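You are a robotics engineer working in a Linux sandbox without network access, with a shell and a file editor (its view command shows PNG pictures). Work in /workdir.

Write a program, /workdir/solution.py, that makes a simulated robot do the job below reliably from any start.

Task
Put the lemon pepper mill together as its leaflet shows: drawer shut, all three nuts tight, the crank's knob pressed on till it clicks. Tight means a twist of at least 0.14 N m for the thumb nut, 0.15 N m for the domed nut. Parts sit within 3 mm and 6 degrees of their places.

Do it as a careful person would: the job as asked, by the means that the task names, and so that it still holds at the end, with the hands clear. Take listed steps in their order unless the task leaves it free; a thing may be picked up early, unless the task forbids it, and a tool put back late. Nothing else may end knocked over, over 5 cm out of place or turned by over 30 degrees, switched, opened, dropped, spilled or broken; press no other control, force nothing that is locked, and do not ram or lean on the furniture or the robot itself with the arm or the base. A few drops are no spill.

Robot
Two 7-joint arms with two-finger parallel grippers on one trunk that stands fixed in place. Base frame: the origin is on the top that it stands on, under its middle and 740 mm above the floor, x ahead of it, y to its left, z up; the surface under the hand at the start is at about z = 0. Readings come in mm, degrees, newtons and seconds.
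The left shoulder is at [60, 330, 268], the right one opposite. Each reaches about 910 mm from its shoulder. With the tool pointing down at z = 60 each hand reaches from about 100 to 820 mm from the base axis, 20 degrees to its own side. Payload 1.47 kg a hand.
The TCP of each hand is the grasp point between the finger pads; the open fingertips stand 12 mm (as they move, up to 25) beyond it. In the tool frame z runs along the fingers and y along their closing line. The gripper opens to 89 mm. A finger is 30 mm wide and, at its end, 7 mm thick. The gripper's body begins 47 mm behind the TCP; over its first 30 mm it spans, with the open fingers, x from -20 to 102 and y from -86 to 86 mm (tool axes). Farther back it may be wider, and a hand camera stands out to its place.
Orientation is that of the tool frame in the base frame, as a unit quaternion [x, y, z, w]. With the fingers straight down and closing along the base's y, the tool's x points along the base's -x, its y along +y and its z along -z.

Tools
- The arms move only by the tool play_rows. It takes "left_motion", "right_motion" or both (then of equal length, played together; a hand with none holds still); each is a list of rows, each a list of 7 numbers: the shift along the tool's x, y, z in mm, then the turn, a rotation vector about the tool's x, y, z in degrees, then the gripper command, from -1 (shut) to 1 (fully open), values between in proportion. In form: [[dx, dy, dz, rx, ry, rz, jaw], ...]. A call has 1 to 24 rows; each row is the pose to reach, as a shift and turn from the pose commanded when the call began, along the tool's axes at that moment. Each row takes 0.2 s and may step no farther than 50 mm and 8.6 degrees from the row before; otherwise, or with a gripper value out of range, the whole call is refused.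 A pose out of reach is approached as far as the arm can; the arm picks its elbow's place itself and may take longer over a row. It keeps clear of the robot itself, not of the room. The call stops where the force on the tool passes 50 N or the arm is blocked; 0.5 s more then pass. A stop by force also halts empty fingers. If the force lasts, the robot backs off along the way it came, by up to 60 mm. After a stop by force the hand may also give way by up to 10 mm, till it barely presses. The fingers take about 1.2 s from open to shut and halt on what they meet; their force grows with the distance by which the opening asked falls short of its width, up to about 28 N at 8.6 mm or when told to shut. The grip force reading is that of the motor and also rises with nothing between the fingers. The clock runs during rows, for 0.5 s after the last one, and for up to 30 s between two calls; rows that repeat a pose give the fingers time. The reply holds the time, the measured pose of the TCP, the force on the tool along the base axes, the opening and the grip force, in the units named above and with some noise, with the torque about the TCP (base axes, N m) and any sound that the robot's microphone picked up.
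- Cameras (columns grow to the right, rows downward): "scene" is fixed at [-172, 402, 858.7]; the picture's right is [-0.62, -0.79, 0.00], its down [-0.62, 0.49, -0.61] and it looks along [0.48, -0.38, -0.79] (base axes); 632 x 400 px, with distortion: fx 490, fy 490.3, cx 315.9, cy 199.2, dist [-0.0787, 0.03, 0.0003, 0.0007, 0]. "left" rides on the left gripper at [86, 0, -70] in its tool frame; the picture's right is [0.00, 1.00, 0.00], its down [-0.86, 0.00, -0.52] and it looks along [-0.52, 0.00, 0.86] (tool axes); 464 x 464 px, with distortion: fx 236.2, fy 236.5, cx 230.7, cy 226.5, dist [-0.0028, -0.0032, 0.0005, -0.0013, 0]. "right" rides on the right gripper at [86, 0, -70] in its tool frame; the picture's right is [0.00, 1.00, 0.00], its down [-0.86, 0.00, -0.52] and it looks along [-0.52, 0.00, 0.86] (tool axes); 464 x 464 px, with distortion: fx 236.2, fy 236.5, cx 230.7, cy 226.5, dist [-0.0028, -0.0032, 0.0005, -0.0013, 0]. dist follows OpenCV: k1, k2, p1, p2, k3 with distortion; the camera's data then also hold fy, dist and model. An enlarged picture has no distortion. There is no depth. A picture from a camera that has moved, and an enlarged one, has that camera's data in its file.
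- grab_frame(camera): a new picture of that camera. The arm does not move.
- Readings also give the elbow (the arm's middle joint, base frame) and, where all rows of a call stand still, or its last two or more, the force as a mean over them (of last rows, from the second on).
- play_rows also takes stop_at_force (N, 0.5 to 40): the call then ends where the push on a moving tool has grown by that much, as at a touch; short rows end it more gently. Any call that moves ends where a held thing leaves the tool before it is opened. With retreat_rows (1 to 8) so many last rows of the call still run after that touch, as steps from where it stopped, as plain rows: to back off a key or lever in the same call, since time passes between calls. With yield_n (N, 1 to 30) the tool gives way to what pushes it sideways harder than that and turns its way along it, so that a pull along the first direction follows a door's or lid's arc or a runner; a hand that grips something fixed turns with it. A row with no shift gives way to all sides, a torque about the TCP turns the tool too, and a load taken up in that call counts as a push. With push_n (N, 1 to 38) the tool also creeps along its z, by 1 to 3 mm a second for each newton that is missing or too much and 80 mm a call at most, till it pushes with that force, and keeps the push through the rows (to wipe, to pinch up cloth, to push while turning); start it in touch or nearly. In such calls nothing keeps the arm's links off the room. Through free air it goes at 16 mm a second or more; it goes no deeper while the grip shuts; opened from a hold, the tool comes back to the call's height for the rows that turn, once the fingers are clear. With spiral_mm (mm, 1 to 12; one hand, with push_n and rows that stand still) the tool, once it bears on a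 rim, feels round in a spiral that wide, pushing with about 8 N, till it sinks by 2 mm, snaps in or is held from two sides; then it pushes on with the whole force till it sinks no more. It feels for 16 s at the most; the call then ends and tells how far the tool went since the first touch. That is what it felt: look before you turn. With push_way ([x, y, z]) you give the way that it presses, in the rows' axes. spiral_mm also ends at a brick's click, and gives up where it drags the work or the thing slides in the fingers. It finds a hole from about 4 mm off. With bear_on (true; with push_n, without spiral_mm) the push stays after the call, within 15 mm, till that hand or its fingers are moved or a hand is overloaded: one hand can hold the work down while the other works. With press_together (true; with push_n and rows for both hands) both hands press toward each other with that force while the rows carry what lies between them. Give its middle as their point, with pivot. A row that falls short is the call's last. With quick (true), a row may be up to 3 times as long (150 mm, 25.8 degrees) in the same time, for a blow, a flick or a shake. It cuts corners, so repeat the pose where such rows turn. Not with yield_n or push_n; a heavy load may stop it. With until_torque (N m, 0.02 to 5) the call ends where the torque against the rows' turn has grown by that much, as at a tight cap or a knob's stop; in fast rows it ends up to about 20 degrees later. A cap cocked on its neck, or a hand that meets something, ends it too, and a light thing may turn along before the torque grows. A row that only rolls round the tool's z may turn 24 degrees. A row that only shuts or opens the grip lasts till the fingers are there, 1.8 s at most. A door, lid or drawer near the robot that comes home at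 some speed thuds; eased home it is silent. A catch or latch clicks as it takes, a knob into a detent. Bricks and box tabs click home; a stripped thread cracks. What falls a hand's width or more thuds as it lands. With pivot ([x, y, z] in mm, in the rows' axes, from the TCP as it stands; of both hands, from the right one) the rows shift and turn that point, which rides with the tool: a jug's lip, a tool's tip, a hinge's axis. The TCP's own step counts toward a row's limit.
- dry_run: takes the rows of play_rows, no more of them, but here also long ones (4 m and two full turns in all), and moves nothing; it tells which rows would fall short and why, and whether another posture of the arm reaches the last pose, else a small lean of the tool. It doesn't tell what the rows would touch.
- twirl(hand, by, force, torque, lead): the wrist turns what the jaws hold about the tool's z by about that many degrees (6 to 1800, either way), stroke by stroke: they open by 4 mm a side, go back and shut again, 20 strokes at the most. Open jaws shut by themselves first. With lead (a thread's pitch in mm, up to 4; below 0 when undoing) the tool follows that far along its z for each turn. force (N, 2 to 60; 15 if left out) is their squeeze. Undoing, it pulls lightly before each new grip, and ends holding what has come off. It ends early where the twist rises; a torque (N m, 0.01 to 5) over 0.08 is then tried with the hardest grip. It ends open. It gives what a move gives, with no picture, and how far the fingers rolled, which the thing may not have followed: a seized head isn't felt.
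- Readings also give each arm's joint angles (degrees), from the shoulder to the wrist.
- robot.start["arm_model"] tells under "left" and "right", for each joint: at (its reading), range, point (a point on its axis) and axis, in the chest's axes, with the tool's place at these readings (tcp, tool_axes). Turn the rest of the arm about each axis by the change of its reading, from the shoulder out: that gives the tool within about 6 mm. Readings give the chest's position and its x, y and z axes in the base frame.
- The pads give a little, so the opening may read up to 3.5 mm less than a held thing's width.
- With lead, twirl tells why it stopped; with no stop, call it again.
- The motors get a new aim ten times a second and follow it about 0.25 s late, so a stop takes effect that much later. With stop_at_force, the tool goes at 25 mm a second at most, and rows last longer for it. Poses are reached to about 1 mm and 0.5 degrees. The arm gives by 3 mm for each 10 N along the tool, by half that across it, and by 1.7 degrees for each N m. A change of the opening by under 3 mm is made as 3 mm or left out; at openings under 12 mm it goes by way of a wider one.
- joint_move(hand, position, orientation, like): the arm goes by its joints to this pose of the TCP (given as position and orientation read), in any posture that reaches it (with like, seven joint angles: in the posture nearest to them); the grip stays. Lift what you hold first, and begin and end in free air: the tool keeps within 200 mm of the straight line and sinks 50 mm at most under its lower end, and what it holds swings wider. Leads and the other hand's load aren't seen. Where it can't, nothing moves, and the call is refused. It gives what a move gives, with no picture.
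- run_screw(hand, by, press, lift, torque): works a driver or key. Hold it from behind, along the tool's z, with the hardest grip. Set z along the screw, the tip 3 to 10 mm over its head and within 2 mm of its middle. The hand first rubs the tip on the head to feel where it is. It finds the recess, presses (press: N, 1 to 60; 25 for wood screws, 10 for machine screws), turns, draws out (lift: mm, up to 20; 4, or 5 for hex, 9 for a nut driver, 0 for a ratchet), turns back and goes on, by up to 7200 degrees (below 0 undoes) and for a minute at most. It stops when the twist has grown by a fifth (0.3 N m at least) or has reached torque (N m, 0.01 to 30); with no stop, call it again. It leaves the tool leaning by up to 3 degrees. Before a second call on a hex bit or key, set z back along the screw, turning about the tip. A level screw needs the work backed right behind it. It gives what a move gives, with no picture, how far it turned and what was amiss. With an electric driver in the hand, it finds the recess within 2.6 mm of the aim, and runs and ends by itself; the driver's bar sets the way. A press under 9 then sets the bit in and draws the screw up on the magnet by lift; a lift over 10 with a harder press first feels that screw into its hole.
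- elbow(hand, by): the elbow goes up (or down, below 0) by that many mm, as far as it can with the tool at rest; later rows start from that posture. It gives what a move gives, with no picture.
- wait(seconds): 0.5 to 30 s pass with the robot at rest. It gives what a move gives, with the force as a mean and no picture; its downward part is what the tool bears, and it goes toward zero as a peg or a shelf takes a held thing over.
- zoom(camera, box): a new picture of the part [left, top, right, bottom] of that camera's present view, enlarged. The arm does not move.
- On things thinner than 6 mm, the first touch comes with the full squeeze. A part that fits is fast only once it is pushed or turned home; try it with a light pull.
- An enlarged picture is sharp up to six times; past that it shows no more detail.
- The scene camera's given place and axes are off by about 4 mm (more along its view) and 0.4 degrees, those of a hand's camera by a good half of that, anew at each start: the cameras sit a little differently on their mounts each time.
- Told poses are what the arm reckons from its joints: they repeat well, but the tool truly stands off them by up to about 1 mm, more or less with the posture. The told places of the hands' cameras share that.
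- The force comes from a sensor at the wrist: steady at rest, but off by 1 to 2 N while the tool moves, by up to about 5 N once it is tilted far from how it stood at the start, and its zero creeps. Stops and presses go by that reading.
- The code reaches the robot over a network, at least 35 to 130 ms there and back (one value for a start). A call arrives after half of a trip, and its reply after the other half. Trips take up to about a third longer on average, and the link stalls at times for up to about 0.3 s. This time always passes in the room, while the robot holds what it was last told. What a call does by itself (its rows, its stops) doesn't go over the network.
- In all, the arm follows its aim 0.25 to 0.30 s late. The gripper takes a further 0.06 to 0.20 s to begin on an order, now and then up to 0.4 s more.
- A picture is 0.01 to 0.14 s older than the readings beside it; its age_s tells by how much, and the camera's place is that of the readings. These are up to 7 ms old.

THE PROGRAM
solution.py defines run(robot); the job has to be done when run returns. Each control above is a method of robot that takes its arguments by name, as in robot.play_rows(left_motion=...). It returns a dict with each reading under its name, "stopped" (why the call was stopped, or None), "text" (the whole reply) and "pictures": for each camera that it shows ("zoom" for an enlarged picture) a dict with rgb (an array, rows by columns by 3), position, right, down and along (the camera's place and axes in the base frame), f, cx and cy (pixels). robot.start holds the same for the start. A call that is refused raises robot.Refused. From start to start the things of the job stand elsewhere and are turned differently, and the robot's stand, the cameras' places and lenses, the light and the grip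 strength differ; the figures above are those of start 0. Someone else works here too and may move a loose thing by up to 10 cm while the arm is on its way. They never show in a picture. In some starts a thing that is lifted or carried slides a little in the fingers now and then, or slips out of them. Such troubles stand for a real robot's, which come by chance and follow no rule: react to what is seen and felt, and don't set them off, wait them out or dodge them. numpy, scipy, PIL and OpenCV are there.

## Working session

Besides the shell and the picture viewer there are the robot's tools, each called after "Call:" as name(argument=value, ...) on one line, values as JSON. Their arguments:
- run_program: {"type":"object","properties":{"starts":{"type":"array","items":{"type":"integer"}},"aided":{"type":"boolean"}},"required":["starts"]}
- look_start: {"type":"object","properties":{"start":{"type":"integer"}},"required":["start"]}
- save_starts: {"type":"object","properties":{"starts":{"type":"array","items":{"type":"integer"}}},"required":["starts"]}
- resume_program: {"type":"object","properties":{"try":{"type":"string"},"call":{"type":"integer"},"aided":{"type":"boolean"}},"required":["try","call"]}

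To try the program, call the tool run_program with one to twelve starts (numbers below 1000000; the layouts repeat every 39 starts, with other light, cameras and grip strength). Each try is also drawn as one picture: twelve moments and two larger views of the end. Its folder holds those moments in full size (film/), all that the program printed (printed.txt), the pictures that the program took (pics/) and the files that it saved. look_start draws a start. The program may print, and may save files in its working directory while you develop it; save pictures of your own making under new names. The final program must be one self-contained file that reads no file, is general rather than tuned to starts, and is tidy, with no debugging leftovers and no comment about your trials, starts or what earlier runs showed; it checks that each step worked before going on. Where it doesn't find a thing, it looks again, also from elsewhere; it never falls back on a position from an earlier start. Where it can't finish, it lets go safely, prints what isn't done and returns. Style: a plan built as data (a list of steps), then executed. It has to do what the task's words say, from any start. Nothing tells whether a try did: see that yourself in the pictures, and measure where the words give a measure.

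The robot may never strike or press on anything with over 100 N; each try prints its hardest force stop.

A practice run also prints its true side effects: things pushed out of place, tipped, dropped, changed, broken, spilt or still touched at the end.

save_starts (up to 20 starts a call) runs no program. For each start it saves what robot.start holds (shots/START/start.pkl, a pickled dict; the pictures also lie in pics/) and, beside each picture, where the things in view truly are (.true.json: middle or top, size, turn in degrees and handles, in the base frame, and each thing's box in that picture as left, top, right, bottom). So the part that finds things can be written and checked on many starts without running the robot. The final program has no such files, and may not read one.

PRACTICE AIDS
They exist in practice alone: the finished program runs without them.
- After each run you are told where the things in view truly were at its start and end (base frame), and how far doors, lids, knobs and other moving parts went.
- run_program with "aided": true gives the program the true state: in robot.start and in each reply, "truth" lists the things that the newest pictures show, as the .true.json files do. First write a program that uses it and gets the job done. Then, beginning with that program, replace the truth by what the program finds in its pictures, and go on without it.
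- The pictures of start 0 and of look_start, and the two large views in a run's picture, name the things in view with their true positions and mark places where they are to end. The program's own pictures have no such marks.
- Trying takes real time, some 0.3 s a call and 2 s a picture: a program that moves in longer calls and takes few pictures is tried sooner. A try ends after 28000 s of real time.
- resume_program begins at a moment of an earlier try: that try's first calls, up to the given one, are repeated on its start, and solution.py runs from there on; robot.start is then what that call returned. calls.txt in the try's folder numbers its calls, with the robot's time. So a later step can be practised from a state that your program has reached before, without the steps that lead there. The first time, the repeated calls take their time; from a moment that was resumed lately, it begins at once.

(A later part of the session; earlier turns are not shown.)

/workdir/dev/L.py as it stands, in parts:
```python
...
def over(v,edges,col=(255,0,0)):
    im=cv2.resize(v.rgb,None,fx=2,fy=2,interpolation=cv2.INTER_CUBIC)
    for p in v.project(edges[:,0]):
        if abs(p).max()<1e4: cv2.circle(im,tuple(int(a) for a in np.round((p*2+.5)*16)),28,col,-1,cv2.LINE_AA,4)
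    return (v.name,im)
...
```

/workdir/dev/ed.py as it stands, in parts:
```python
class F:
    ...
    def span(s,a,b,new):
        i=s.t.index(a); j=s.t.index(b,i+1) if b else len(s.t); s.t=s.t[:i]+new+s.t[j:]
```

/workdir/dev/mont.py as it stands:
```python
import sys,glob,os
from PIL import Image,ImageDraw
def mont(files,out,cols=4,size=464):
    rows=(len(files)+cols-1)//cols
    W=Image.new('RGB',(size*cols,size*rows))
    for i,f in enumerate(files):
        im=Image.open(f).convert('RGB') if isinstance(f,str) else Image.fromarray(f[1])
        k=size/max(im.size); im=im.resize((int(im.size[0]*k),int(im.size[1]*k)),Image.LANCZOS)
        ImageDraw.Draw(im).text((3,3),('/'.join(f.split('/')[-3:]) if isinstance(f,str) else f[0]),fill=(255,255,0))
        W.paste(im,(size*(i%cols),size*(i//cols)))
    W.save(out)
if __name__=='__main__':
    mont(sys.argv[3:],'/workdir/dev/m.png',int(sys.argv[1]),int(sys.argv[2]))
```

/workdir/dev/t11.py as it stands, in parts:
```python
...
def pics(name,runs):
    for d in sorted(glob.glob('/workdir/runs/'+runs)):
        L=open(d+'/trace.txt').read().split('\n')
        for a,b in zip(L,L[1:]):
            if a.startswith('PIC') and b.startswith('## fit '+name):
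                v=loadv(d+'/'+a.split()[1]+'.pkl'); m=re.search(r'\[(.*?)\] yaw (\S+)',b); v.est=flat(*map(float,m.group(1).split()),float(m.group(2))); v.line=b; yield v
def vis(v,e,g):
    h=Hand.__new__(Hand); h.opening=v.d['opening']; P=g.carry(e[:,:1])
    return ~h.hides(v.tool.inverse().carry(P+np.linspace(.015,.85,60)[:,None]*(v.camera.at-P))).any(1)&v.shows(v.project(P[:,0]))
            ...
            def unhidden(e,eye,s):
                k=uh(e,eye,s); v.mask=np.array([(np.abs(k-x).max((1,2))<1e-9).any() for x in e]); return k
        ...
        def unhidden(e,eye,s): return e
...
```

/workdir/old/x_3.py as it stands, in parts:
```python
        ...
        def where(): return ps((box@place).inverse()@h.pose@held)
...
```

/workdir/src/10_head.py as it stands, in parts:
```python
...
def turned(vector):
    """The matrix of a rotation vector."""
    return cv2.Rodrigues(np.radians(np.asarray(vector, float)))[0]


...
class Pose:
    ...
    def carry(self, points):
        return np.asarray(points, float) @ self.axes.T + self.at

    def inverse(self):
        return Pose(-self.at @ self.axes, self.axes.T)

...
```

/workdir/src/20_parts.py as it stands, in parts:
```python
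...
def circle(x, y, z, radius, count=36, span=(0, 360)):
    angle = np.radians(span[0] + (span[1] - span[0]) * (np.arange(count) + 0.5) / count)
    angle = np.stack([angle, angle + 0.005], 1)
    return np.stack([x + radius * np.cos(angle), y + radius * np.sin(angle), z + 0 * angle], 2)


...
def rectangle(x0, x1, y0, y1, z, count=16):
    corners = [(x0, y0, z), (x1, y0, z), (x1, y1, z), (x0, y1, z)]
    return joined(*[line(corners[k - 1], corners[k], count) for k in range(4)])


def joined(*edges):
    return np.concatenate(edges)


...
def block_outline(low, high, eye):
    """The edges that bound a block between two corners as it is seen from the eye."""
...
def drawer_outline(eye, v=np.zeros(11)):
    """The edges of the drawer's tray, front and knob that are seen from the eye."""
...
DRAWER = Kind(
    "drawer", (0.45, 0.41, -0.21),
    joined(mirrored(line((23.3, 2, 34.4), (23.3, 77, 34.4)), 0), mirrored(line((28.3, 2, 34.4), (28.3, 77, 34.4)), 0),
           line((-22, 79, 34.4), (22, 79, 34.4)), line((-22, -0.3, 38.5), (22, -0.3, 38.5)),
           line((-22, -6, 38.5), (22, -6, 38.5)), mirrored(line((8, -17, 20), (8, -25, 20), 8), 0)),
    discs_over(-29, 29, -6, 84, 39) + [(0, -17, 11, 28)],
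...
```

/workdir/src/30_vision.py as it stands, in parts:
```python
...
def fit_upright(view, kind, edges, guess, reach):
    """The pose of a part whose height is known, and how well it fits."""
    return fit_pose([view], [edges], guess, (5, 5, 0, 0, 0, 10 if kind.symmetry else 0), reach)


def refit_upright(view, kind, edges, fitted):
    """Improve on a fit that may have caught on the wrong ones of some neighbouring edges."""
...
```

```bash
cd /workdir && cat src/80_plan.py src/95_dev.py src/96_truth.py; cat dev/mk.sh dev/ed.py dev/hl.sh dev/tr.sh dev/rs.sh dev/B.py dev/t11.py; ls; nproc; free -g
```

```text
# ---------------------------------------------------------------- the plan

PARTS = {"box": BOX, "hopper": HOPPER, "drawer": DRAWER, "crank": CRANK, "ring burr": RING,
         "first thumb nut": THUMB_NUT, "second thumb nut": THUMB_NUT, "knob": KNOB, "domed nut": DOMED_NUT,
         "collar": COLLAR, "shaft": SHAFT}


@dataclass(frozen=True)
class Step:
    what: str
    action: object
    part: str = None
    base: str = "box"
    seat: Pose = None              # where the part comes to rest, in the frame of the base
    mouth: float = 0.0             # how far above its seat the part first meets the mill
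    torque: float = 0.0


PLAN = [
    Step("find the parts", look_round),
    Step("make room round the box", make_room),
    Step("slide the drawer in", slide_in, "drawer"),
    Step("push the drawer shut", push_shut, "drawer"),
    Step("set the ring burr in", set_on, "ring burr", "box", flat(0, 0, 56), mouth=18),
    Step("set the shaft in", set_on, "shaft", "box", flat(0, 0, 56), mouth=28),
    Step("set the hopper on", set_on, "hopper", "box", flat(0, 0, 74), mouth=75),
    Step("set the first thumb nut on", set_on, "first thumb nut", "box", flat(62, 0, 84), mouth=4),
    Step("tighten the first thumb nut", tighten, "first thumb nut", "box", flat(62, 0, 78), torque=0.14),
    Step("set the second thumb nut on", set_on, "second thumb nut", "box", flat(-62, 0, 84), mouth=4),
    Step("tighten the second thumb nut", tighten, "second thumb nut", "box", flat(-62, 0, 78), torque=0.14),
    Step("set the collar on", set_on, "collar", "shaft", flat(0, 0, 54), mouth=39),
    Step("set the crank on", set_on, "crank", "shaft", flat(0, 0, 70), mouth=23),
    Step("set the domed nut on", set_on, "domed nut", "shaft", flat(0, 0, 87.5), mouth=5),
    Step("hold the crank", hold_crank),
    Step("tighten the domed nut", tighten, "domed nut", "shaft", flat(0, 0, 81.7), torque=0.15),
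    Step("free the crank", free_crank),
    Step("turn the crank along the box", turn_crank, "domed nut"),
    Step("set the knob on", set_on, "knob", "crank", flat(72, 0, 9), mouth=14),
    Step("press the knob on", press_on, "knob"),
    Step("level the crank", level_crank, "knob", "crank", flat(72, 0, 9)),
]
LAST_STEP = Step("take the hands away", stand_back)
ATTEMPTS = 5


def carry_out(bench, step):
    """Try a step, several times if need be. Returns whether it worked."""
    for attempt in range(ATTEMPTS):
        try:
            if attempt:
                bench.recover()
            step.action(bench, step)
            return True
        except (Trouble, bench.robot.Refused) as trouble:
            print(f"Trying to {step.what}: {trouble}.")
            log('TROUBLE', step.what, trouble)  # DEV
    return False


def run(robot):
    first = dev_start(robot)  # DEV
    bench = Bench(robot, [Part(name, kind) for name, kind in PARTS.items()])
    dev_restore(bench, first)  # DEV
    for number, step in enumerate(PLAN):
        if number < first: continue  # DEV
        if dev_step(bench, number, step): return  # DEV
        if not carry_out(bench, step):
            print("Not done: " + "; ".join(left.what for left in PLAN[number:]) + ".")
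            break
    carry_out(bench, LAST_STEP)


import pickle, sys
np.set_printoptions(precision=2, suppress=True, linewidth=200)
COUNT = [0, 0]; LAST = [None]
def caller():
    f = sys._getframe(2); names = []
    while f and f.f_code.co_name != 'run' and len(names) < 7:
        names.append(f.f_code.co_name); f = f.f_back
    return [n for n in names if n not in ('note', 'play', 'picture', 'look_at', '<lambda>', '<listcomp>')]
def trace(h):
    ex = [l for l in h.text.split('\n') if not l.startswith(('left_', 'right_', 'chest')) and 'joints allow' not in l]
    with open('trace.txt', 'a') as f:
        print(ex[0], h.side[0], '<'.join(caller()[:4]), h.pose.at, 'yaw %.1f' % h.pose.yaw, 'F', h.force, 'T', h.torque, 'w', h.opening, 'j', h.joints.round().astype(int), ' | '.join(ex[1:]), file=f)
def keep(h, reply, told):
    COUNT[0] += 1; LAST[0] = reply.get('truth')
    name = 'v%03d_%s' % (COUNT[0], caller()[0] if caller() else 'x')
    with open('trace.txt', 'a') as f: print('PIC', name, file=f)
    pickle.dump(dict(shot=reply['pictures']['zoom'], told=(told.at, told.axes), err=h.mount_error, truth=reply.get('truth'), tool=(h.pose.at, h.pose.axes), opening=h.opening, side=h.side), open(name + '.pkl', 'wb'))
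def log(*a):
    with open('trace.txt', 'a') as f: print('##', *a, file=f)
def ps(p): return '%s yaw %.1f tilt %.1f' % (p.at, p.yaw, np.degrees(np.arccos(min(1, abs(p.axes[2, 2])))))
FOUND = []


KINDS = {'mill box': BOX, 'mill drawer': DRAWER, 'ring burr': RING, 'burr shaft': SHAFT, 'copper hopper': HOPPER, 'setting collar': COLLAR, 'crank': CRANK, 'thumb nut': THUMB_NUT, 'domed nut': DOMED_NUT, 'crank knob': KNOB}
def true_pose(t):
    p = flat(t['centre'][0], t['centre'][1], t['foot_top_z'][0], t['yaw'])
    if t['name'] == 'mill drawer': p = p @ flat(0, -29)
    if t['name'] == 'crank': p = p @ flat(-35, 0)
    return p
def note_fit(view, part, edges, pose, quality):
    T = [t for t in (LAST[0] or []) if KINDS.get(t['name']) is part.kind]; s = ''
    if T:
        t = min(T, key=lambda t: length(true_pose(t).at - pose.at)); p = true_pose(t)
        s = 'TRUE-est %s dyaw %.1f tilt %s' % (p.at - pose.at, wrap(p.yaw - pose.yaw, part.kind.symmetry) if part.kind.symmetry else 0, t['tilt'])
    log('fit', part.name, ps(pose), 'q %.2f n %d' % (quality, len(edges)), 'moved', pose.at - part.pose.at, '%.1f' % wrap(pose.yaw - part.pose.yaw), s)
    pickle.dump(pose.carry(edges), open('e%03d.pkl' % COUNT[0], 'wb'))
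def resumed(robot): return robot.start['t'] > 0
def pp(p): return None if p is None else (p.at, p.axes)
def up(p): return None if p is None else Pose(*p)
def dev_step(bench, number, step):
    import time
    bench.hands[0].rest()
    t = bench.hands[0].text.split('\n')[0]
    log('STEP', number, step.what, t, 'cpu %.0f' % time.process_time())
    H = bench.hands
    pickle.dump(dict(number=number, parts=[(pp(p.pose), p.fitted) for p in bench.parts], hands=[(h.mount_error, h.table_tone, h.jaw, h.model, h.lens) for h in H],
                     hand=H.index(bench.hand) if bench.hand else None, helper=H.index(bench.helper) if bench.helper else None,
                     rest={k: getattr(bench, k) for k in ('clutter', 'on_table', 'kept_free', 'surveys')}), open('state%02d.pkl' % number, 'wb'))
    return number >= STOP_AT
STOP_AT = 99
def dev_start(robot):
    if not resumed(robot): return 0
    d = pickle.load(open('/workdir/dev/resume.pkl', 'rb'))
    robot.start['arm_model'] = {s: h[3] for s, h in zip(SURVEY, d['hands'])}; robot.start['pictures'] = {s: h[4] for s, h in zip(SURVEY, d['hands'])}
    return d['number']
def dev_restore(bench, first):
    if not first: return
    d = pickle.load(open('/workdir/dev/resume.pkl', 'rb'))
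    for part, (p, f) in zip(bench.parts, d['parts']): part.pose, part.fitted = up(p), f
    for h, v in zip(bench.hands, d['hands']): h.mount_error, h.table_tone, h.jaw = v[:3]
    bench.hand = None if d['hand'] is None else bench.hands[d['hand']]; bench.helper = None if d['helper'] is None else bench.hands[d['helper']]
    for k, v in d['rest'].items(): setattr(bench, k, v)
#!/bin/bash
# dev build: numbered sources + optional extra file
cd /workdir; cat src/[0-9]*.py $@ > solution.py; python3 -c "import ast;ast.parse(open('solution.py').read())"
class F:
    def __init__(s,n):
        import glob; s.p=glob.glob('/workdir/src/%s*'%n)[0]; s.t=open(s.p).read()
    def __enter__(s): return s
    def __exit__(s,a,*r):
        if a is None: open(s.p,'w').write(s.t)
    def rep(s,a,b,n=1):
        assert s.t.count(a)>=1 and (n is None or s.t.count(a)==n),(s.p,s.t.count(a),a); s.t=s.t.replace(a,b)
    def span(s,a,b,new):
        i=s.t.index(a); j=s.t.index(b,i+1) if b else len(s.t); s.t=s.t[:i]+new+s.t[j:]
#!/bin/bash
# headline log of a run: hl.sh run from to width
d=$(ls -d /workdir/runs/$1* | tail -1)
sed -n "/^## STEP ${2:-0} /,/^## STEP ${3:-99} /p" $d/trace.txt | grep '^##' | sed -E 's/  +/ /g; s/\[ /[/g; s/ \]/]/g; s/^## //; s/ tilt 0\.[0-9]//; s/ tilt 0$//; s/TRUE-est/T-e/' | cut -c1-${4:-200}
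#!/bin/bash
# show trace of newest (or given) run without joints
d=$(ls -d /workdir/runs/${1:-[0-9]}* | tail -1); echo $d
sed -E 's/ j \[[^]]*\]//; s/follow<//; s/  +/ /g' $d/trace.txt | grep -v ' rest<\| __init__' | cut -c1-${2:-260}
#!/bin/bash
# prepare a resume: rs.sh rundir step
cd /workdir; d=$(ls -d runs/$1* | tail -1); cp $d/state$(printf %02d $2).pkl dev/resume.pkl
t=$(grep "^## STEP $2 " $d/trace.txt | sed -E 's/.*t: ([0-9.]+).*/\1/'); echo $d; grep " $t s" $d/calls.txt
exec(open('/workdir/dev/L.py').read().split("if __name__")[0])
class R:
    class Refused(Exception): pass
def load_bench(run,step):
    d=sorted(glob.glob('/workdir/runs/%s*'%run))[-1]; s=int(d.split('start')[-1])
    r=R(); r.start=pickle.load(open('/workdir/shots/%d/start.pkl'%(s%39),'rb')); r.start.setdefault('stopped',None); r.start.setdefault('text','')
    st=pickle.load(open(d+'/state%02d.pkl'%step,'rb'))
    r.start['arm_model']={s:h[3] for s,h in zip(SURVEY,st['hands'])}
    bench=Bench(r,[Part(n,k) for n,k in PARTS.items()])
    for part,(p,f) in zip(bench.parts,st['parts']): part.pose,part.fitted=up(p),f
    for h,v in zip(bench.hands,st['hands']): h.mount_error,h.table_tone,h.jaw=v[:3]
    bench.hand=bench.hands[st['hand']]
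    for k,v in st['rest'].items(): setattr(bench,k,v)
    return bench
def draw(bench,extra=None,name=''):
    im=np.full((840,1600,3),60,np.uint8); im[cv2.resize(bench.on_table.astype(np.uint8),(1600,840))>0]=(60,110,90)
    P=lambda x,y:(int(y+600),int(x+60))
    for x,y,r,t in bench.clutter: cv2.circle(im,P(x,y),int(r),(200,120,40) if t==95 else (int(t*.9),)*3,-1)
    for x,y,r,t in bench.robot_discs: cv2.circle(im,P(x,y),int(r),(255,255,255),2)
    for p in bench.parts:
        for x,y,r,t in p.discs: cv2.circle(im,P(x,y),int(r),(255,255,0),2)
    if extra is not None:
        for x,y,z in extra: cv2.circle(im,P(x,y),2,(255,0,255),-1)
    return (name,im[::-1,::-1][:,250:].copy())
exec(open('/workdir/dev/L.py').read().split("if __name__")[0])
def pics(name,runs):
    for d in sorted(glob.glob('/workdir/runs/'+runs)):
        L=open(d+'/trace.txt').read().split('\n')
        for a,b in zip(L,L[1:]):
            if a.startswith('PIC') and b.startswith('## fit '+name):
                v=loadv(d+'/'+a.split()[1]+'.pkl'); m=re.search(r'\[(.*?)\] yaw (\S+)',b); v.est=flat(*map(float,m.group(1).split()),float(m.group(2))); v.line=b; yield v
def vis(v,e,g):
    h=Hand.__new__(Hand); h.opening=v.d['opening']; P=g.carry(e[:,:1])
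    return ~h.hides(v.tool.inverse().carry(P+np.linspace(.015,.85,60)[:,None]*(v.camera.at-P))).any(1)&v.shows(v.project(P[:,0]))
if __name__=='__main__':
    V=[v for v in pics('drawer','03[12]*') if v.est.at[2]==0]; ims=[]
    for v in V:
        v.eye=v.est.inverse().carry(v.camera.at); e=drawer_outline(v.eye); v.keep=vis(v,e,v.est); e=e[v.keep]
        v.p,v.q=refit_upright(v,DRAWER,e,fit_upright(v,DRAWER,e,v.est,5)); ims.append(over(v,v.p.carry(e)))
        t=true_pose([t for t in v.d['truth'] if t['name']=='mill drawer'][0])
        print('%.2f(%.1f)'%(v.q,(t.inverse()@v.p).at[1]),end=' ')
    print()
    mont(ims[::5],'/workdir/dev/m.png',4,400)
    if len(sys.argv)>1:
        V=V[::2]; uh=unhidden
        for v in V:
            def unhidden(e,eye,s):
                k=uh(e,eye,s); v.mask=np.array([(np.abs(k-x).max((1,2))<1e-9).any() for x in e]); return k
            drawer_outline(v.eye)
        def unhidden(e,eye,s): return e
        ln=length
        def length(x): return round(ln(x)/4+.01)*4 if 0 else ln(x)
        B=[]
        for v in V:
            e0=drawer_outline(v.eye,np.full(11,1e-3)*[1,-1,1,1,1,-1,1,1,1,1,1]); B.append(e0)
        print([ (len(b),len(v.mask)) for b,v in zip(B,V)][:4])
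        z=np.full(11,1e-3)*[1,-1,1,1,1,-1,1,1,1,1,1]
        D=[np.array([(drawer_outline(v.eye,z+1e-4*u)-b)/1e-4 for u in np.eye(11)])[:,v.mask][:,v.keep] for v,b in zip(V,B)]
        B=[b[v.mask][v.keep] for v,b in zip(V,B)]
        def model(x): return [(v.p@flat(x[11+3*i],x[12+3*i],0,x[13+3*i])).carry(B[i]+np.tensordot(x[:11],D[i],1)) for i,v in enumerate(V)]
        x,q=fit(V,model,[1]*11+[2]*3*len(V),1.5); print(x[:11],q)
dev
old
pics
runs
shots
solution.py
src
start0
2
               total        used        free      shared  buff/cache   available
Mem:               3           0           3           0           0           3
Swap:              0           0           0
```

```bash
cd /workdir && cat dev/L.py; cat > /tmp/e1.py <<'EOF'
import sys; sys.path.insert(0,'/workdir/dev')
from ed import F
with F('20') as f:
    f.span('def drawer_outline','def shaft_outline','''def drawer_outline(eye, v=np.zeros(11)):
    """The edges of the drawer's tray, front and knob that are seen from the eye."""
    tray = block_outline((-28.1 - v[0], 0, 1 + v[1]), (28.1 + v[0], 82.4 + v[2], 34.9 + v[3]), eye)
    front = block_outline((-28.6 - v[4], -5.9 + v[5], 1 + v[1]), (28.6 + v[4], -0.5 + v[6], 39.3 + v[7]), eye)
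    tray = joined(tray, rectangle(-23.2 - v[8], 23.2 + v[8], 0, 78.3 + v[9], 34.9 + v[3]))
    knob = Pose(np.array([0, -25.2 + v[10], 20]), turned([90, 0, 0])).carry(circle(0, 0, 0, 6, 16))
    return unhidden(joined(tray[tray[:, 0, 1] > 1], front, knob if eye[1] < -50 else knob[:0]), eye,
                    lambda x, y, z: (abs(x) < 27.5) & (y > -5) & (y < 81.5) & (z < np.where(y < -0.5, 38, 33.5)))


''')
EOF
python3 /tmp/e1.py && dev/mk.sh && python3 dev/t11.py 1; df -h /workdir | tail -1; du -sh runs
```

```text
import glob,sys,pickle,re,os
sys.path.insert(0,'/workdir/dev')
from mont import mont
exec(''.join(open(f).read() for f in sorted(glob.glob('/workdir/src/[0-9]*.py'))))
def log(*a):
    if VERBOSE: print('##',*a)
VERBOSE=False
def trace(h): pass
def loadv(f,err=None):
    d=pickle.load(open(f,'rb')); v=View(d['shot'],Pose(*d['told']),d['err'] if err is None else err); v.d=d; v.name='/'.join(f.split('/')[-2:])[:-4]; v.tool=Pose(*d['tool']); return v
def rundir(n): return sorted(glob.glob('/workdir/runs/%03d_*'%int(n)))[0]
def over(v,edges,col=(255,0,0)):
    im=cv2.resize(v.rgb,None,fx=2,fy=2,interpolation=cv2.INTER_CUBIC)
    for p in v.project(edges[:,0]):
        if abs(p).max()<1e4: cv2.circle(im,tuple(int(a) for a in np.round((p*2+.5)*16)),28,col,-1,cv2.LINE_AA,4)
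    return (v.name,im)
import json
def layout(s):
    T={}
    for f in glob.glob(f'/workdir/shots/{s%39}/pics/*.true.json'):
        for t in json.load(open(f))['things']: T[(t['name'],tuple(t['centre']))]=t
    return list(T.values())
def truths(views):
    T={}
    for v in views:
        for t in v.d['truth'] or []: T[(t['name'],tuple(np.round(np.array(t['centre'][:2])/1000+0.0003,1)) if t['name'] in('thumb nut','leaflet') else 0)]=t
    return list(T.values())
if __name__=='__main__':
    cols,size=int(sys.argv[1]),int(sys.argv[2])
    ims=[]
    for f in sys.argv[3:]:
        v=loadv(f); e=re.sub(r'v(\d+)_\w+.pkl',r'e\1.pkl',f)
        ims.append(over(v,pickle.load(open(e,'rb'))) if os.path.exists(e) else (v.name,v.rgb))
    mont(ims,'/workdir/dev/m.png',cols,size)
0.96(-1.0) 0.78(-1.1) 0.96(-1.8) 0.96(-1.7) 0.85(-1.6) 0.98(-0.6) 0.91(6.6) 0.82(0.3) 0.96(-0.8) 0.83(-0.9) 0.97(-0.9) 0.96(-0.8) 0.82(-1.4) 0.98(-0.3) 0.98(-0.3) 0.70(-1.3) 0.94(-0.9) 0.76(-0.7) 0.92(-1.0) 0.91(-1.0) 0.83(-0.8) 0.91(-1.0) 0.82(-0.8) 0.84(-1.2) 0.83(-1.1) 0.87(-1.5) 0.76(-1.1) 0.75(-1.3) 0.98(-1.1) 0.79(-1.0) 0.96(-1.3) 0.97(-1.0) 0.68(-1.0) 0.89(-0.5) 0.89(-0.5) 0.91(5.4) 0.92(-0.9) 0.91(-0.8) 0.92(-0.7) 0.92(-1.0) 0.83(-1.3) 0.91(-0.5) 0.92(-0.4) 0.87(-0.5) 
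[(166, 166), (166, 166), (166, 166), (166, 166)]
[ 0.02  0.03 -0.07  0.04  0.   -0.01  0.01  0.01 -0.03  0.01  0.03] 0.8903351773511227
/dev/vda        252G  2.7G   79G   4% /
1.1G	runs
```

```bash
cd /workdir && cat > /tmp/t.py <<'EOF'
exec(open('/workdir/dev/t11.py').read().split("if __name__=='__main__':\n    V")[0])
V=[v for v in pics('drawer','03[12]*') if v.est.at[2]==0]; ims=[]
for i in (6,7,35,36):
    v=V[i]
    v.eye=v.est.inverse().carry(v.camera.at); e=drawer_outline(v.eye); v.keep=vis(v,e,v.est); e=e[v.keep]
    v.p,v.q=refit_upright(v,DRAWER,e,fit_upright(v,DRAWER,e,v.est,5)); ims.append(over(v,v.p.carry(e)))
    t=[t for t in v.d['truth'] if t['name']=='mill drawer'][0]
    print(v.name,v.line,t)
mont(ims,'/workdir/dev/m.png',2,700)
EOF
python3 /tmp/t.py
```

```text
031_start37/v032_sight ## fit drawer [ 330.98 -224.58    0.  ] yaw -122.0 tilt 0.0 q 0.75 n 128 moved [-0.11  0.04  0.  ] 0.1 TRUE-est [ 0.43 -0.05  0.  ] dyaw -0.0 tilt 0 {'name': 'mill drawer', 'centre': [356.0, -240.0, 20.0], 'size': [58.0, 110.0, 39.0], 'yaw': -122.0, 'tilt': 0, 'foot_top_z': [0.0, 39.0]}
031_start37/v033_sight ## fit drawer [ 330.86 -224.3     0.  ] yaw -122.0 tilt 0.0 q 0.78 n 128 moved [-0.12  0.28  0.  ] 0.0 TRUE-est [ 0.54 -0.33  0.  ] dyaw -0.0 tilt 0 {'name': 'mill drawer', 'centre': [356.0, -240.0, 20.0], 'size': [58.0, 110.0, 39.0], 'yaw': -122.0, 'tilt': 0, 'foot_top_z': [0.0, 39.0]}
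032_start62/v027_sight ## fit drawer [119.26 179.93   0.  ] yaw -88.1 tilt 0.0 q 0.88 n 128 moved [-0.74 -0.07  0.  ] 0.1 TRUE-est [1.76 0.06 0.  ] dyaw 0.1 tilt 0 {'name': 'mill drawer', 'centre': [150.0, 181.0, 20.0], 'size': [58.0, 110.0, 39.0], 'yaw': -88.0, 'tilt': 0, 'foot_top_z': [0.0, 39.0]}
032_start62/v028_sight ## fit drawer [119.27 180.1    0.  ] yaw -88.1 tilt 0.0 q 0.77 n 128 moved [0.02 0.17 0.  ] -0.0 TRUE-est [ 1.74 -0.11  0.  ] dyaw 0.1 tilt 0 {'name': 'mill drawer', 'centre': [150.0, 181.0, 20.0], 'size': [58.0, 110.0, 39.0], 'yaw': -88.0, 'tilt': 0, 'foot_top_z': [0.0, 39.0]}
```

View /workdir/dev/m.png

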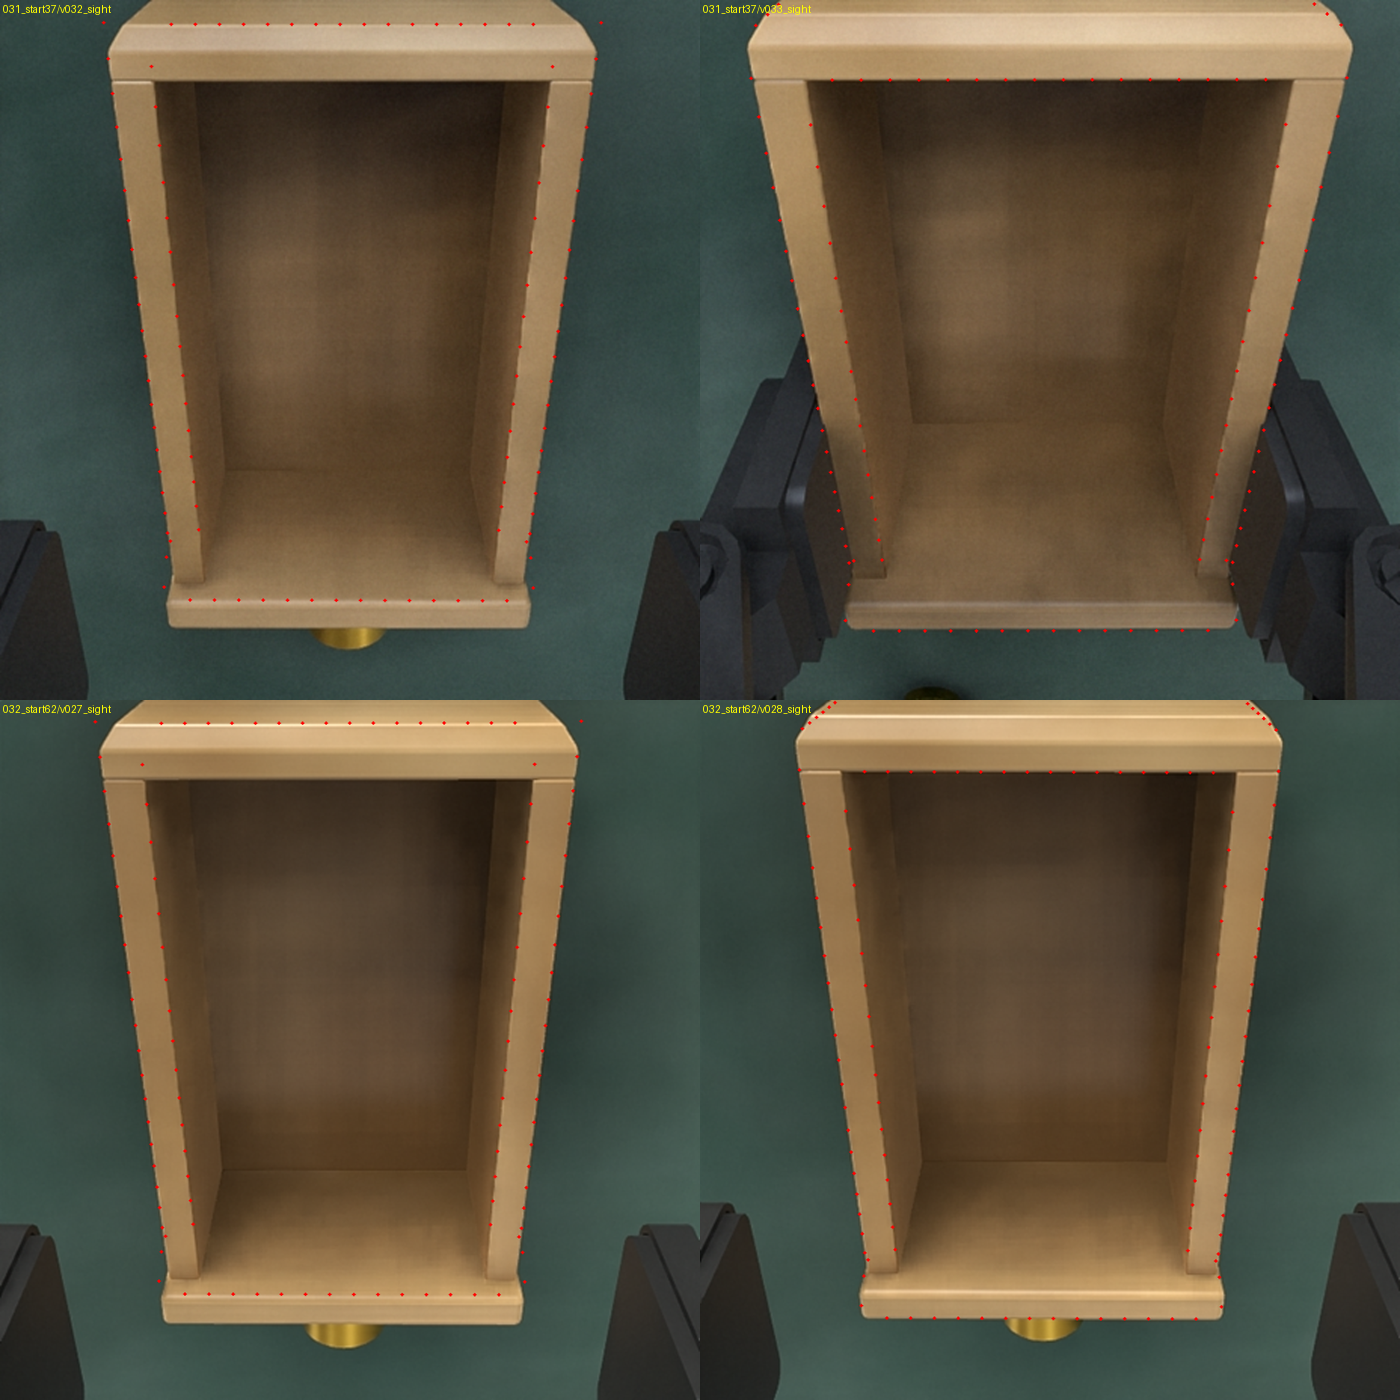

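```bash
cd /workdir && dev/hl.sh 032_start37 12 99 170; ls runs/032_start37 | grep -v pkl; cat runs/032_start37/printed.txt | tail -20
```

```text
STEP 12 set the crank on t: 915.5 cpu 20
take crank left (30, 0) lean 0 cost 1.5
fit crank [111.42 -92.79 0.] yaw -15.1 q 0.92 n 110 moved [-0.41 -0.57 0.] 0.1 T-e [-0.22 -0.16 0.] dyaw 0.1
fit crank [111.4 -92.9 0.] yaw -14.9 q 0.84 n 94 moved [-0.02 -0.12 0.] 0.1 T-e [-0.2 -0.04 0.] dyaw -0.1
fit shaft [288.51 42.56 56.] yaw -95.2 q 0.97 n 96 moved [0.23 -0.03 0.] -1.9 T-e [0.49 -0.56 0.] dyaw 1.2
fit crank [288.41 42.65 194.35] yaw -93.5 q 0.74 n 94 moved [0.5 0.48 0.] -0.3 T-e [-0.58 -0.7 -0.35] dyaw 0.5
height -0.08575939828280355 True
fit crank [288.59 41.74 125.88] yaw -93.8 tilt 3.3 q 0.86 n 110 moved [-0.35 -0.93 -0.12] 1.4 T-e [-0.15 -0.83 -4.88] dyaw -0.2 tilt 3
STEP 13 set the domed nut on t: 957.0 cpu 21
take domed nut left (0, 0) lean 0 cost 6.5
fit domed nut [374.56 -26.87 0.] yaw 0.0 q 0.93 n 94 moved [-0.98 0.23 0.] 0.0 T-e [0.44 -0.13 0.] dyaw 0.0
fit domed nut [374.47 -27.03 0.] yaw 0.0 q 0.85 n 98 moved [-0.1 -0.16 0.] 0.0 T-e [0.53 0.03 0.] dyaw 0.0
fit shaft [288.57 41.77 56.] yaw -97.9 q 0.80 n 46 moved [0.06 -0.79 0.] -2.7 T-e [0.43 0.23 0.] dyaw 3.9
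fit domed nut [288.71 43.34 193.2] yaw -35.1 q 0.88 n 98 moved [-0.18 0.1 0.] 0.0 T-e [0.29 -0.34 -0.2] dyaw 0.0
height 0.10138690384343363 True
fit domed nut [288.11 42.47 143.5] yaw -37.9 q 0.78 n 94 moved [-0.25 0.17 0.] 0.0 T-e [-0.11 -0.47 -0.5] dyaw 0.0
STEP 14 hold the crank t: 988.5 cpu 22
STEP 15 tighten the domed nut t: 1001.3 cpu 22
fit domed nut [288.34 41.85 143.5] yaw -37.9 q 0.89 n 94 moved [0.23 -0.62 0.] 0.0 T-e [-0.34 0.15 -0.5] dyaw 0.0
wrench domed nut 40.0 0.24333333333333332 -0.013333333333333334
fit domed nut [288.29 44.17 137.7] yaw -37.9 q 0.87 n 94 moved [-0.05 2.32 0.] 0.0 T-e [0.71 -0.17 -0.7] dyaw 0.0 tilt 2
TROUBLE tighten the domed nut the domed nut is not down on its seat
fit domed nut [288.18 44.54 137.7] yaw -37.9 q 0.85 n 94 moved [-0.11 0.37 0.] 0.0 T-e [0.82 -0.54 -0.7] dyaw 0.0 tilt 2
wrench domed nut 108.0 0.14 -0.013333333333333334
wrench domed nut 52.0 0.33 -0.01
fit domed nut [288.1 42.38 137.7] yaw -37.9 q 0.92 n 88 moved [-0.07 -2.16 0.] 0.0 T-e [-0.1 0.62 -0.7] dyaw 0.0
TROUBLE tighten the domed nut the domed nut is not down on its seat
fit domed nut [287.88 42.62 137.7] yaw -37.9 q 0.81 n 94 moved [-0.22 0.25 0.] 0.0 T-e [0.12 0.38 -0.7] dyaw 0.0
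wrench domed nut 8.0 0.22666666666666668 -0.02
fit domed nut [287.72 42.48 137.7] yaw -37.9 q 0.84 n 94 moved [-0.16 -0.15 0.] 0.0 T-e [-0.72 0.52 -0.7] dyaw 0.0
STEP 16 free the crank t: 1306.8 cpu 25
STEP 17 turn the crank along the box t: 1320.3 cpu 25
fit crank [287.57 42.97 125.51] yaw 98.7 q 0.92 n 55 moved [-0.58 0.42 -0.32] 0.0 T-e [0.9 -0.53 -0.51] dyaw 0.3
fit domed nut [287.59 43.06 137.7] yaw -37.9 q 0.88 n 94 moved [-0.14 0.58 0.] 0.0 T-e [0.41 -0.06 -0.7] dyaw 0.0
fit crank [287.61 42.44 125.67] yaw -85.3 q 0.87 n 62 moved [-0.55 0.01 0.18] 0.9 T-e [-0.66 -0.57 -0.67] dyaw 0.3
fit domed nut [287.53 42.17 137.7] yaw -37.9 q 0.86 n 94 moved [-0.05 -0.89 0.] 0.0 T-e [0.47 -0.17 -0.7] dyaw 0.0
fit crank [287.82 42.56 125.24] yaw -85.6 q 0.84 n 62 moved [-0.18 0.09 -0.43] 0.5 T-e [-0.87 -0.69 -0.24] dyaw 0.6
fit domed nut [287.66 42.47 137.7] yaw -37.9 q 0.93 n 94 moved [0.12 0.31 0.] 0.0 T-e [0.34 -0.47 -0.7] dyaw 0.0
fit crank [287.99 42.77 125.37] yaw -85.2 q 0.86 n 63 moved [-0.41 0.1 0.12] 0.8 T-e [-0.05 -0.9 -0.37] dyaw 0.2
fit domed nut [287.75 42.52 137.7] yaw -37.9 q 0.91 n 94 moved [0.1 0.05 0.] 0.0 T-e [0.25 -0.52 -0.7] dyaw 0.0
TROUBLE turn the crank along the box the crank does not come round
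fit crank [287.88 42.85 125.2] yaw -85.0 q 0.86 n 62 moved [-0.3 -0.04 -0.18] 0.7 T-e [0.07 0.02 -0.2] dyaw 0.0
fit domed nut [287.64 42.79 137.7] yaw -37.9 q 0.87 n 94 moved [-0.12 0.26 0.] 0.0 T-e [0.36 0.21 -0.7] dyaw 0.0
fit crank [287.58 43.08 125.31] yaw -85.6 q 0.84 n 59 moved [-0.11 0.08 0.11] 0.5 T-e [-0.63 -0.21 -0.31] dyaw 0.6
fit domed nut [287.1 42.92 137.7] yaw -37.9 q 0.87 n 94 moved [-0.54 0.13 0.] 0.0 T-e [-0.1 0.08 -0.7] dyaw 0.0
fit crank [287.29 42.78 125.29] yaw -84.9 q 0.82 n 62 moved [-0.32 -0.01 -0.01] 0.5 T-e [-0.34 0.08 -0.29] dyaw -0.1
fit domed nut [287.19 42.9 137.7] yaw -37.9 q 0.87 n 94 moved [0.09 -0.01 0.] 0.0 T-e [-0.19 0.1 -0.7] dyaw 0.0
fit crank [287.25 43.3 125.29] yaw -85.7 q 0.85 n 61 moved [-0.33 0.02 -0.03] 0.5 T-e [0.31 -0.38 -0.29] dyaw -0.3
fit domed nut [287.04 42.95 137.7] yaw -37.9 q 0.89 n 94 moved [-0.15 0.04 0.] 0.0 T-e [-0.04 0.05 -0.7] dyaw 0.0
TROUBLE turn the crank along the box the crank does not come round
fit crank [287.43 42.74 125.5] yaw -85.5 q 0.84 n 62 moved [-0.22 0.38 0.26] 0.5 T-e [-0.48 -0.88 -0.5] dyaw 0.5
fit domed nut [287.08 42.52 137.7] yaw -37.9 q 0.90 n 94 moved [0.04 -0.43 0.] 0.0 T-e [-0.08 -0.52 -0.7] dyaw 0.0
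fit crank [287.56 42.47 125.33] yaw -89.8 q 0.86 n 62 moved [-0.17 -0.08 -0.16] 0.4 T-e [0.44 -0.47 -0.33] dyaw -0.2
fit domed nut [287.33 42.29 137.7] yaw -37.9 q 0.85 n 94 moved [0.25 -0.23 0.] 0.0 T-e [-0.33 -0.29 -0.7] dyaw 0.0
fit crank [287.89 42.4 125.11] yaw -92.7 q 0.88 n 62 moved [0.11 0.24 -0.2] 0.4 T-e [-0.06 -0.45 -0.11] dyaw -0.3
STEP 18 set the knob on t: 1590.9 cpu 35
take knob left (0, 0) lean 0 cost 3.0
fit knob [420.99 -77.68 0.] yaw 0.0 q 1.00 n 52 moved [0.02 0.33 0.] 0.0 T-e [0.01 -0.32 0.] dyaw 0.0
fit knob [421.06 -77.62 0.] yaw 0.0 q 0.91 n 70 moved [0.07 0.07 0.] 0.0 T-e [-0.06 -0.38 0.] dyaw 0.0
fit crank [287.38 42.26 125.11] yaw -92.5 q 1.00 n 58 moved [-0.51 -0.15 -0.] 0.1 T-e [0.45 -0.3 -0.11] dyaw -0.5
fit knob [284.2 -29.98 192.9] yaw 117.1 q 0.89 n 70 moved [0.01 -0.09 0.] 0.0 T-e [-0.2 -0.02 0.1] dyaw 0.0
height 0.43024409537821384 True
fit knob [284.23 -30.89 133.97] yaw 117.5 q 0.83 n 52 moved [-0.14 -0.43 0.] 0.0 T-e [-0.23 -0.11 -0.97] dyaw 0.0 tilt 2
STEP 19 press the knob on t: 1630.5 cpu 36
STEP 20 level the crank t: 1645.4 cpu 36
fit crank [287.49 42.23 125.24] yaw -92.4 tilt 1.8 q 0.98 n 31 moved [0.11 -0.02 0.13] 0.1 T-e [0.34 -1.28 -3.24] dyaw -0.6 tilt 3
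fit crank [288.45 42.06 125.51] yaw -91.4 q 0.98 n 33 moved [0.96 -0.18 0.27] 0.9 T-e [-0.23 -0.08 -1.51] dyaw -0.6 tilt 1
calls.txt
film
film.png
pics
printed.txt
solution.py
trace.txt
Trying to slide the drawer in: the arm cannot bring the drawer to its place.
Trying to slide the drawer in: the drawer has slipped in the fingers.
Trying to tighten the domed nut: the domed nut is not down on its seat.
Trying to tighten the domed nut: the domed nut is not down on its seat.
Trying to turn the crank along the box: the crank does not come round.
Trying to turn the crank along the box: the crank does not come round.
```

```bash
cd /workdir && dev/hl.sh 032_start45 1 99 420 | head -30; ls runs
```

```text
STEP 1 make room round the box t: 171.9 cpu 11
site [392.21 144.1 0.] yaw 153.2 from [392.21 174.1 0.] yaw 93.2 tilt 0.0 90 []
take box right (0, 36) lean 0 cost 1.3
fit box [392.14 175. 0.] yaw 93.3 q 0.68 n 111 moved [-0.07 0.9 0.] 0.0 T-e [-0.14 0. 0.] dyaw -0.3
fit box [391.91 175.58 0.] yaw 93.4 q 0.65 n 94 moved [-0.23 0.59 0.] 0.1 T-e [-0.91 -0.58 0.] dyaw -0.4
fit box [393.11 144.2 0.] yaw 153.0 q 0.68 n 112 moved [0.89 0.1 0.] -0.2 T-e [0.89 0.8 0.] dyaw 0.0
STEP 2 slide the drawer in t: 204.7 cpu 13
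take drawer left (0, 42) lean 30 cost 4.3
fit drawer [176.35 463.03 0.] yaw 132.0 q 0.66 n 128 moved [-0.29 -1.51 0.] -0.1 T-e [4.21 4.37 0.] dyaw -0.0
fit drawer [177.43 463.98 0.] yaw 131.7 q 0.65 n 128 moved [1.09 0.95 0.] -0.3 T-e [3.12 3.43 0.] dyaw 0.3
DRY left 13 [167.22 94.87 30.5] yaw -137.9 tilt 30.0 stretch 176 roll -80 left hand would fall short: row 4, 5, 6, 7, 8, 9, 10, 11, 12, 13 (row 4: the arm would meet the robot's body; short by 32.0 mm and 0.0 degrees; another posture of the arm reaches the last pose)
DRY left 13 [158.38 127.13 30.5] yaw -167.9 tilt 30.0 stretch 210 roll -51 left hand would fall short: row 4, 5, 6, 7, 8, 9, 10, 11, 12, 13 (row 4: the arm would meet the robot's body; short by 15.0 mm and 2.0 degrees; another posture of the arm reaches the last pose)
DRY left 15 [144.35 131.49 30.5] yaw 162.1 tilt 30.0 stretch 243 roll -32 left hand would fall short: row 5, 6, 7, 8, 9, 10, 11, 12, 13, 14, 15 (row 5: the arm would meet the robot's body; short by 9.0 mm and 2.0 degrees; another posture of the arm reaches the last pose)
DRY left 15 [159.35 131.49 30.5] yaw 162.1 tilt 30.0 stretch 253 roll -30 left hand would fall short: row 5, 6, 7, 8, 9, 10, 11, 12, 13, 14, 15 (row 5: the arm would meet the robot's body; short by 5.0 mm and 1.0 degrees; another posture of the arm reaches the last pose)
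DRY left 14 [158.38 112.13 30.5] yaw -167.9 tilt 30.0 stretch 219 roll -53 left hand would fall short: row 4, 5, 6, 7, 8, 9, 10, 11, 12, 13, 14 (row 4: the arm would meet the robot's body; short by 9.0 mm and 1.0 degrees; another posture of the arm reaches the last pose)
DRY left 15 [144.35 116.49 30.5] yaw 162.1 tilt 30.0 stretch 254 roll -33 left hand would fall short: row 5, 6, 7, 8, 9, 10, 11, 12, 13, 14, 15 (row 5: the arm would meet the robot's body; short by 13.0 mm and 3.0 degrees; another posture of the arm reaches the last pose)
DRY left 15 [159.35 116.49 30.5] yaw 162.1 tilt 30.0 stretch 264 roll -31 left hand would fall short: row 5, 6, 7, 8, 9, 10, 11, 12, 13, 14, 15 (row 5: the arm would meet the robot's body; short by 9.0 mm and 2.0 degrees; another posture of the arm reaches the last pose)
DRY left 15 [129.35 116.49 30.5] yaw 162.1 tilt 30.0 stretch 244 roll -36 left hand would fall short: row 5, 6, 7, 8, 9, 10, 11, 12, 13, 14, 15 (row 5: the arm would meet the robot's body; short by 16.0 mm and 3.0 degrees; another posture of the arm reaches the last pose)
DRY left 16 [159.35 101.49 30.5] yaw 162.1 tilt 30.0 stretch 275 roll -33 left hand would fall short: row 5, 6, 7, 8, 9, 10, 11, 12, 13, 14, 15, 16 (row 5: the arm would meet the robot's body; short by 5.0 mm and 1.0 degrees; another posture of the arm reaches the last pose)
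DRY left 15 [114.35 116.49 30.5] yaw 162.1 tilt 30.0 stretch 235 roll -38 left hand would fall short: row 5, 6, 7, 8, 9, 10, 11, 12, 13, 14, 15 (row 5: the arm would meet the robot's body; short by 19.0 mm and 4.0 degrees; another posture of the arm reaches the last pose)
DRY left 16 [139.87 132.78 30.5] yaw 132.1 tilt 30.0 stretch 266 roll -13 left hand would fall short: row 8, 9, 10, 11, 12, 13, 14, 15, 16 (row 8: the arm would meet the robot's body; short by 16.0 mm and 6.0 degrees; another posture of the arm reaches the last pose)
DRY left 16 [124.87 132.78 30.5] yaw 132.1 tilt 30.0 stretch 258 roll -15 left hand would fall short: row 7, 8, 9, 10, 11, 12, 13, 14, 15, 16 (row 7: the arm would meet the robot's body; short by 11.0 mm and 4.0 degrees; another posture of the arm reaches the last pose)
DRY left 16 [174.35 101.49 30.5] yaw 162.1 tilt 30.0 stretch 285 roll -31 left hand would fall short: row 6, 7, 8, 9, 10, 11, 12, 13, 14, 15, 16 (row 6: the arm would meet the robot's body; short by 20.0 mm and 5.0 degrees; another posture of the arm reaches the last pose)
DRY left 13 [182.22 64.87 30.5] yaw -137.9 tilt 30.0 stretch 206 roll -83 left hand would fall short: row 3, 4, 5, 6, 7, 8, 9, 10, 11, 12, 13 (row 3: the arm would meet the robot's body; short by 4.0 mm and 0.0 degrees; another posture of the arm reaches the last pose)
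DRY left 14 [143.38 112.13 30.5] yaw -167.9 tilt 30.0 stretch 208 roll -55 left hand would fall short: row 4, 5, 6, 7, 8, 9, 10, 11, 12, 13, 14 (row 4: the arm would meet the robot's body; short by 16.0 mm and 2.0 degrees; another posture of the arm reaches the last pose)
DRY left 17 [154.87 117.78 30.5] yaw 132.1 tilt 30.0 stretch 286 roll -12 left hand would fall short: row 8, 9, 10, 11, 12, 13, 14, 15, 16, 17 (row 8: the arm would meet the robot's body; short by 4.0 mm and 1.0 degrees; another posture of the arm reaches the last pose)
DRY left 17 [169.87 117.78 30.5] yaw 132.1 tilt 30.0 stretch 294 roll -10 left hand would fall short: row 9, 10, 11 (row 9: the arm would meet the robot's body; short by 10.0 mm and 4.0 degrees; another posture of the arm reaches the last pose)
DRY left 17 [139.87 117.78 30.5] yaw 132.1 tilt 30.0 stretch 279 roll -14 left hand would fall short: row 8, 9, 10, 11, 12, 13, 14, 15, 16, 17 (row 8: the arm would meet the robot's body; short by 13.0 mm and 5.0 degrees; another posture of the arm reaches the last pose)
DRY left 16 [174.35 86.49 30.5] yaw 162.1 tilt 30.0 stretch 296 roll -33 left hand would fall short: row 5, 6, 7, 8, 9, 10, 11, 12, 13, 14, 15, 16 (row 5: the arm would meet the robot's body; short by 5.0 mm and 1.0 degrees; another posture of the arm reaches the last pose)
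DRY left 16 [154.87 132.78 30.5] yaw 132.1 tilt 30.0 stretch 273 roll -11 left hand would fall short: row 8, 9, 10, 11, 12, 13, 14, 15, 16 (row 8: the arm would meet the robot's body; short by 6.0 mm and 2.0 degrees; another posture of the arm reaches the last pose)
003_start0
004_start11
005_start37
006_start26
007_start26
008_start37
009_start37
010_start0
010_start7
011_start37
012_start37
013_start37
014_start37
015_start37
016_start37
017_start37
018_start37
019_start37
020_start37
021_start37
022_start37
023_start37
024_start37
025_start37
026_start37
027_start37
028_start37
029_start37
030_start42
030_start45
030_start46
030_start47
030_start48
030_start51
030_start58
030_start62
030_start63
030_start66
030_start75
030_start77
031_start37
032_start37
032_start45
032_start47
032_start62
```

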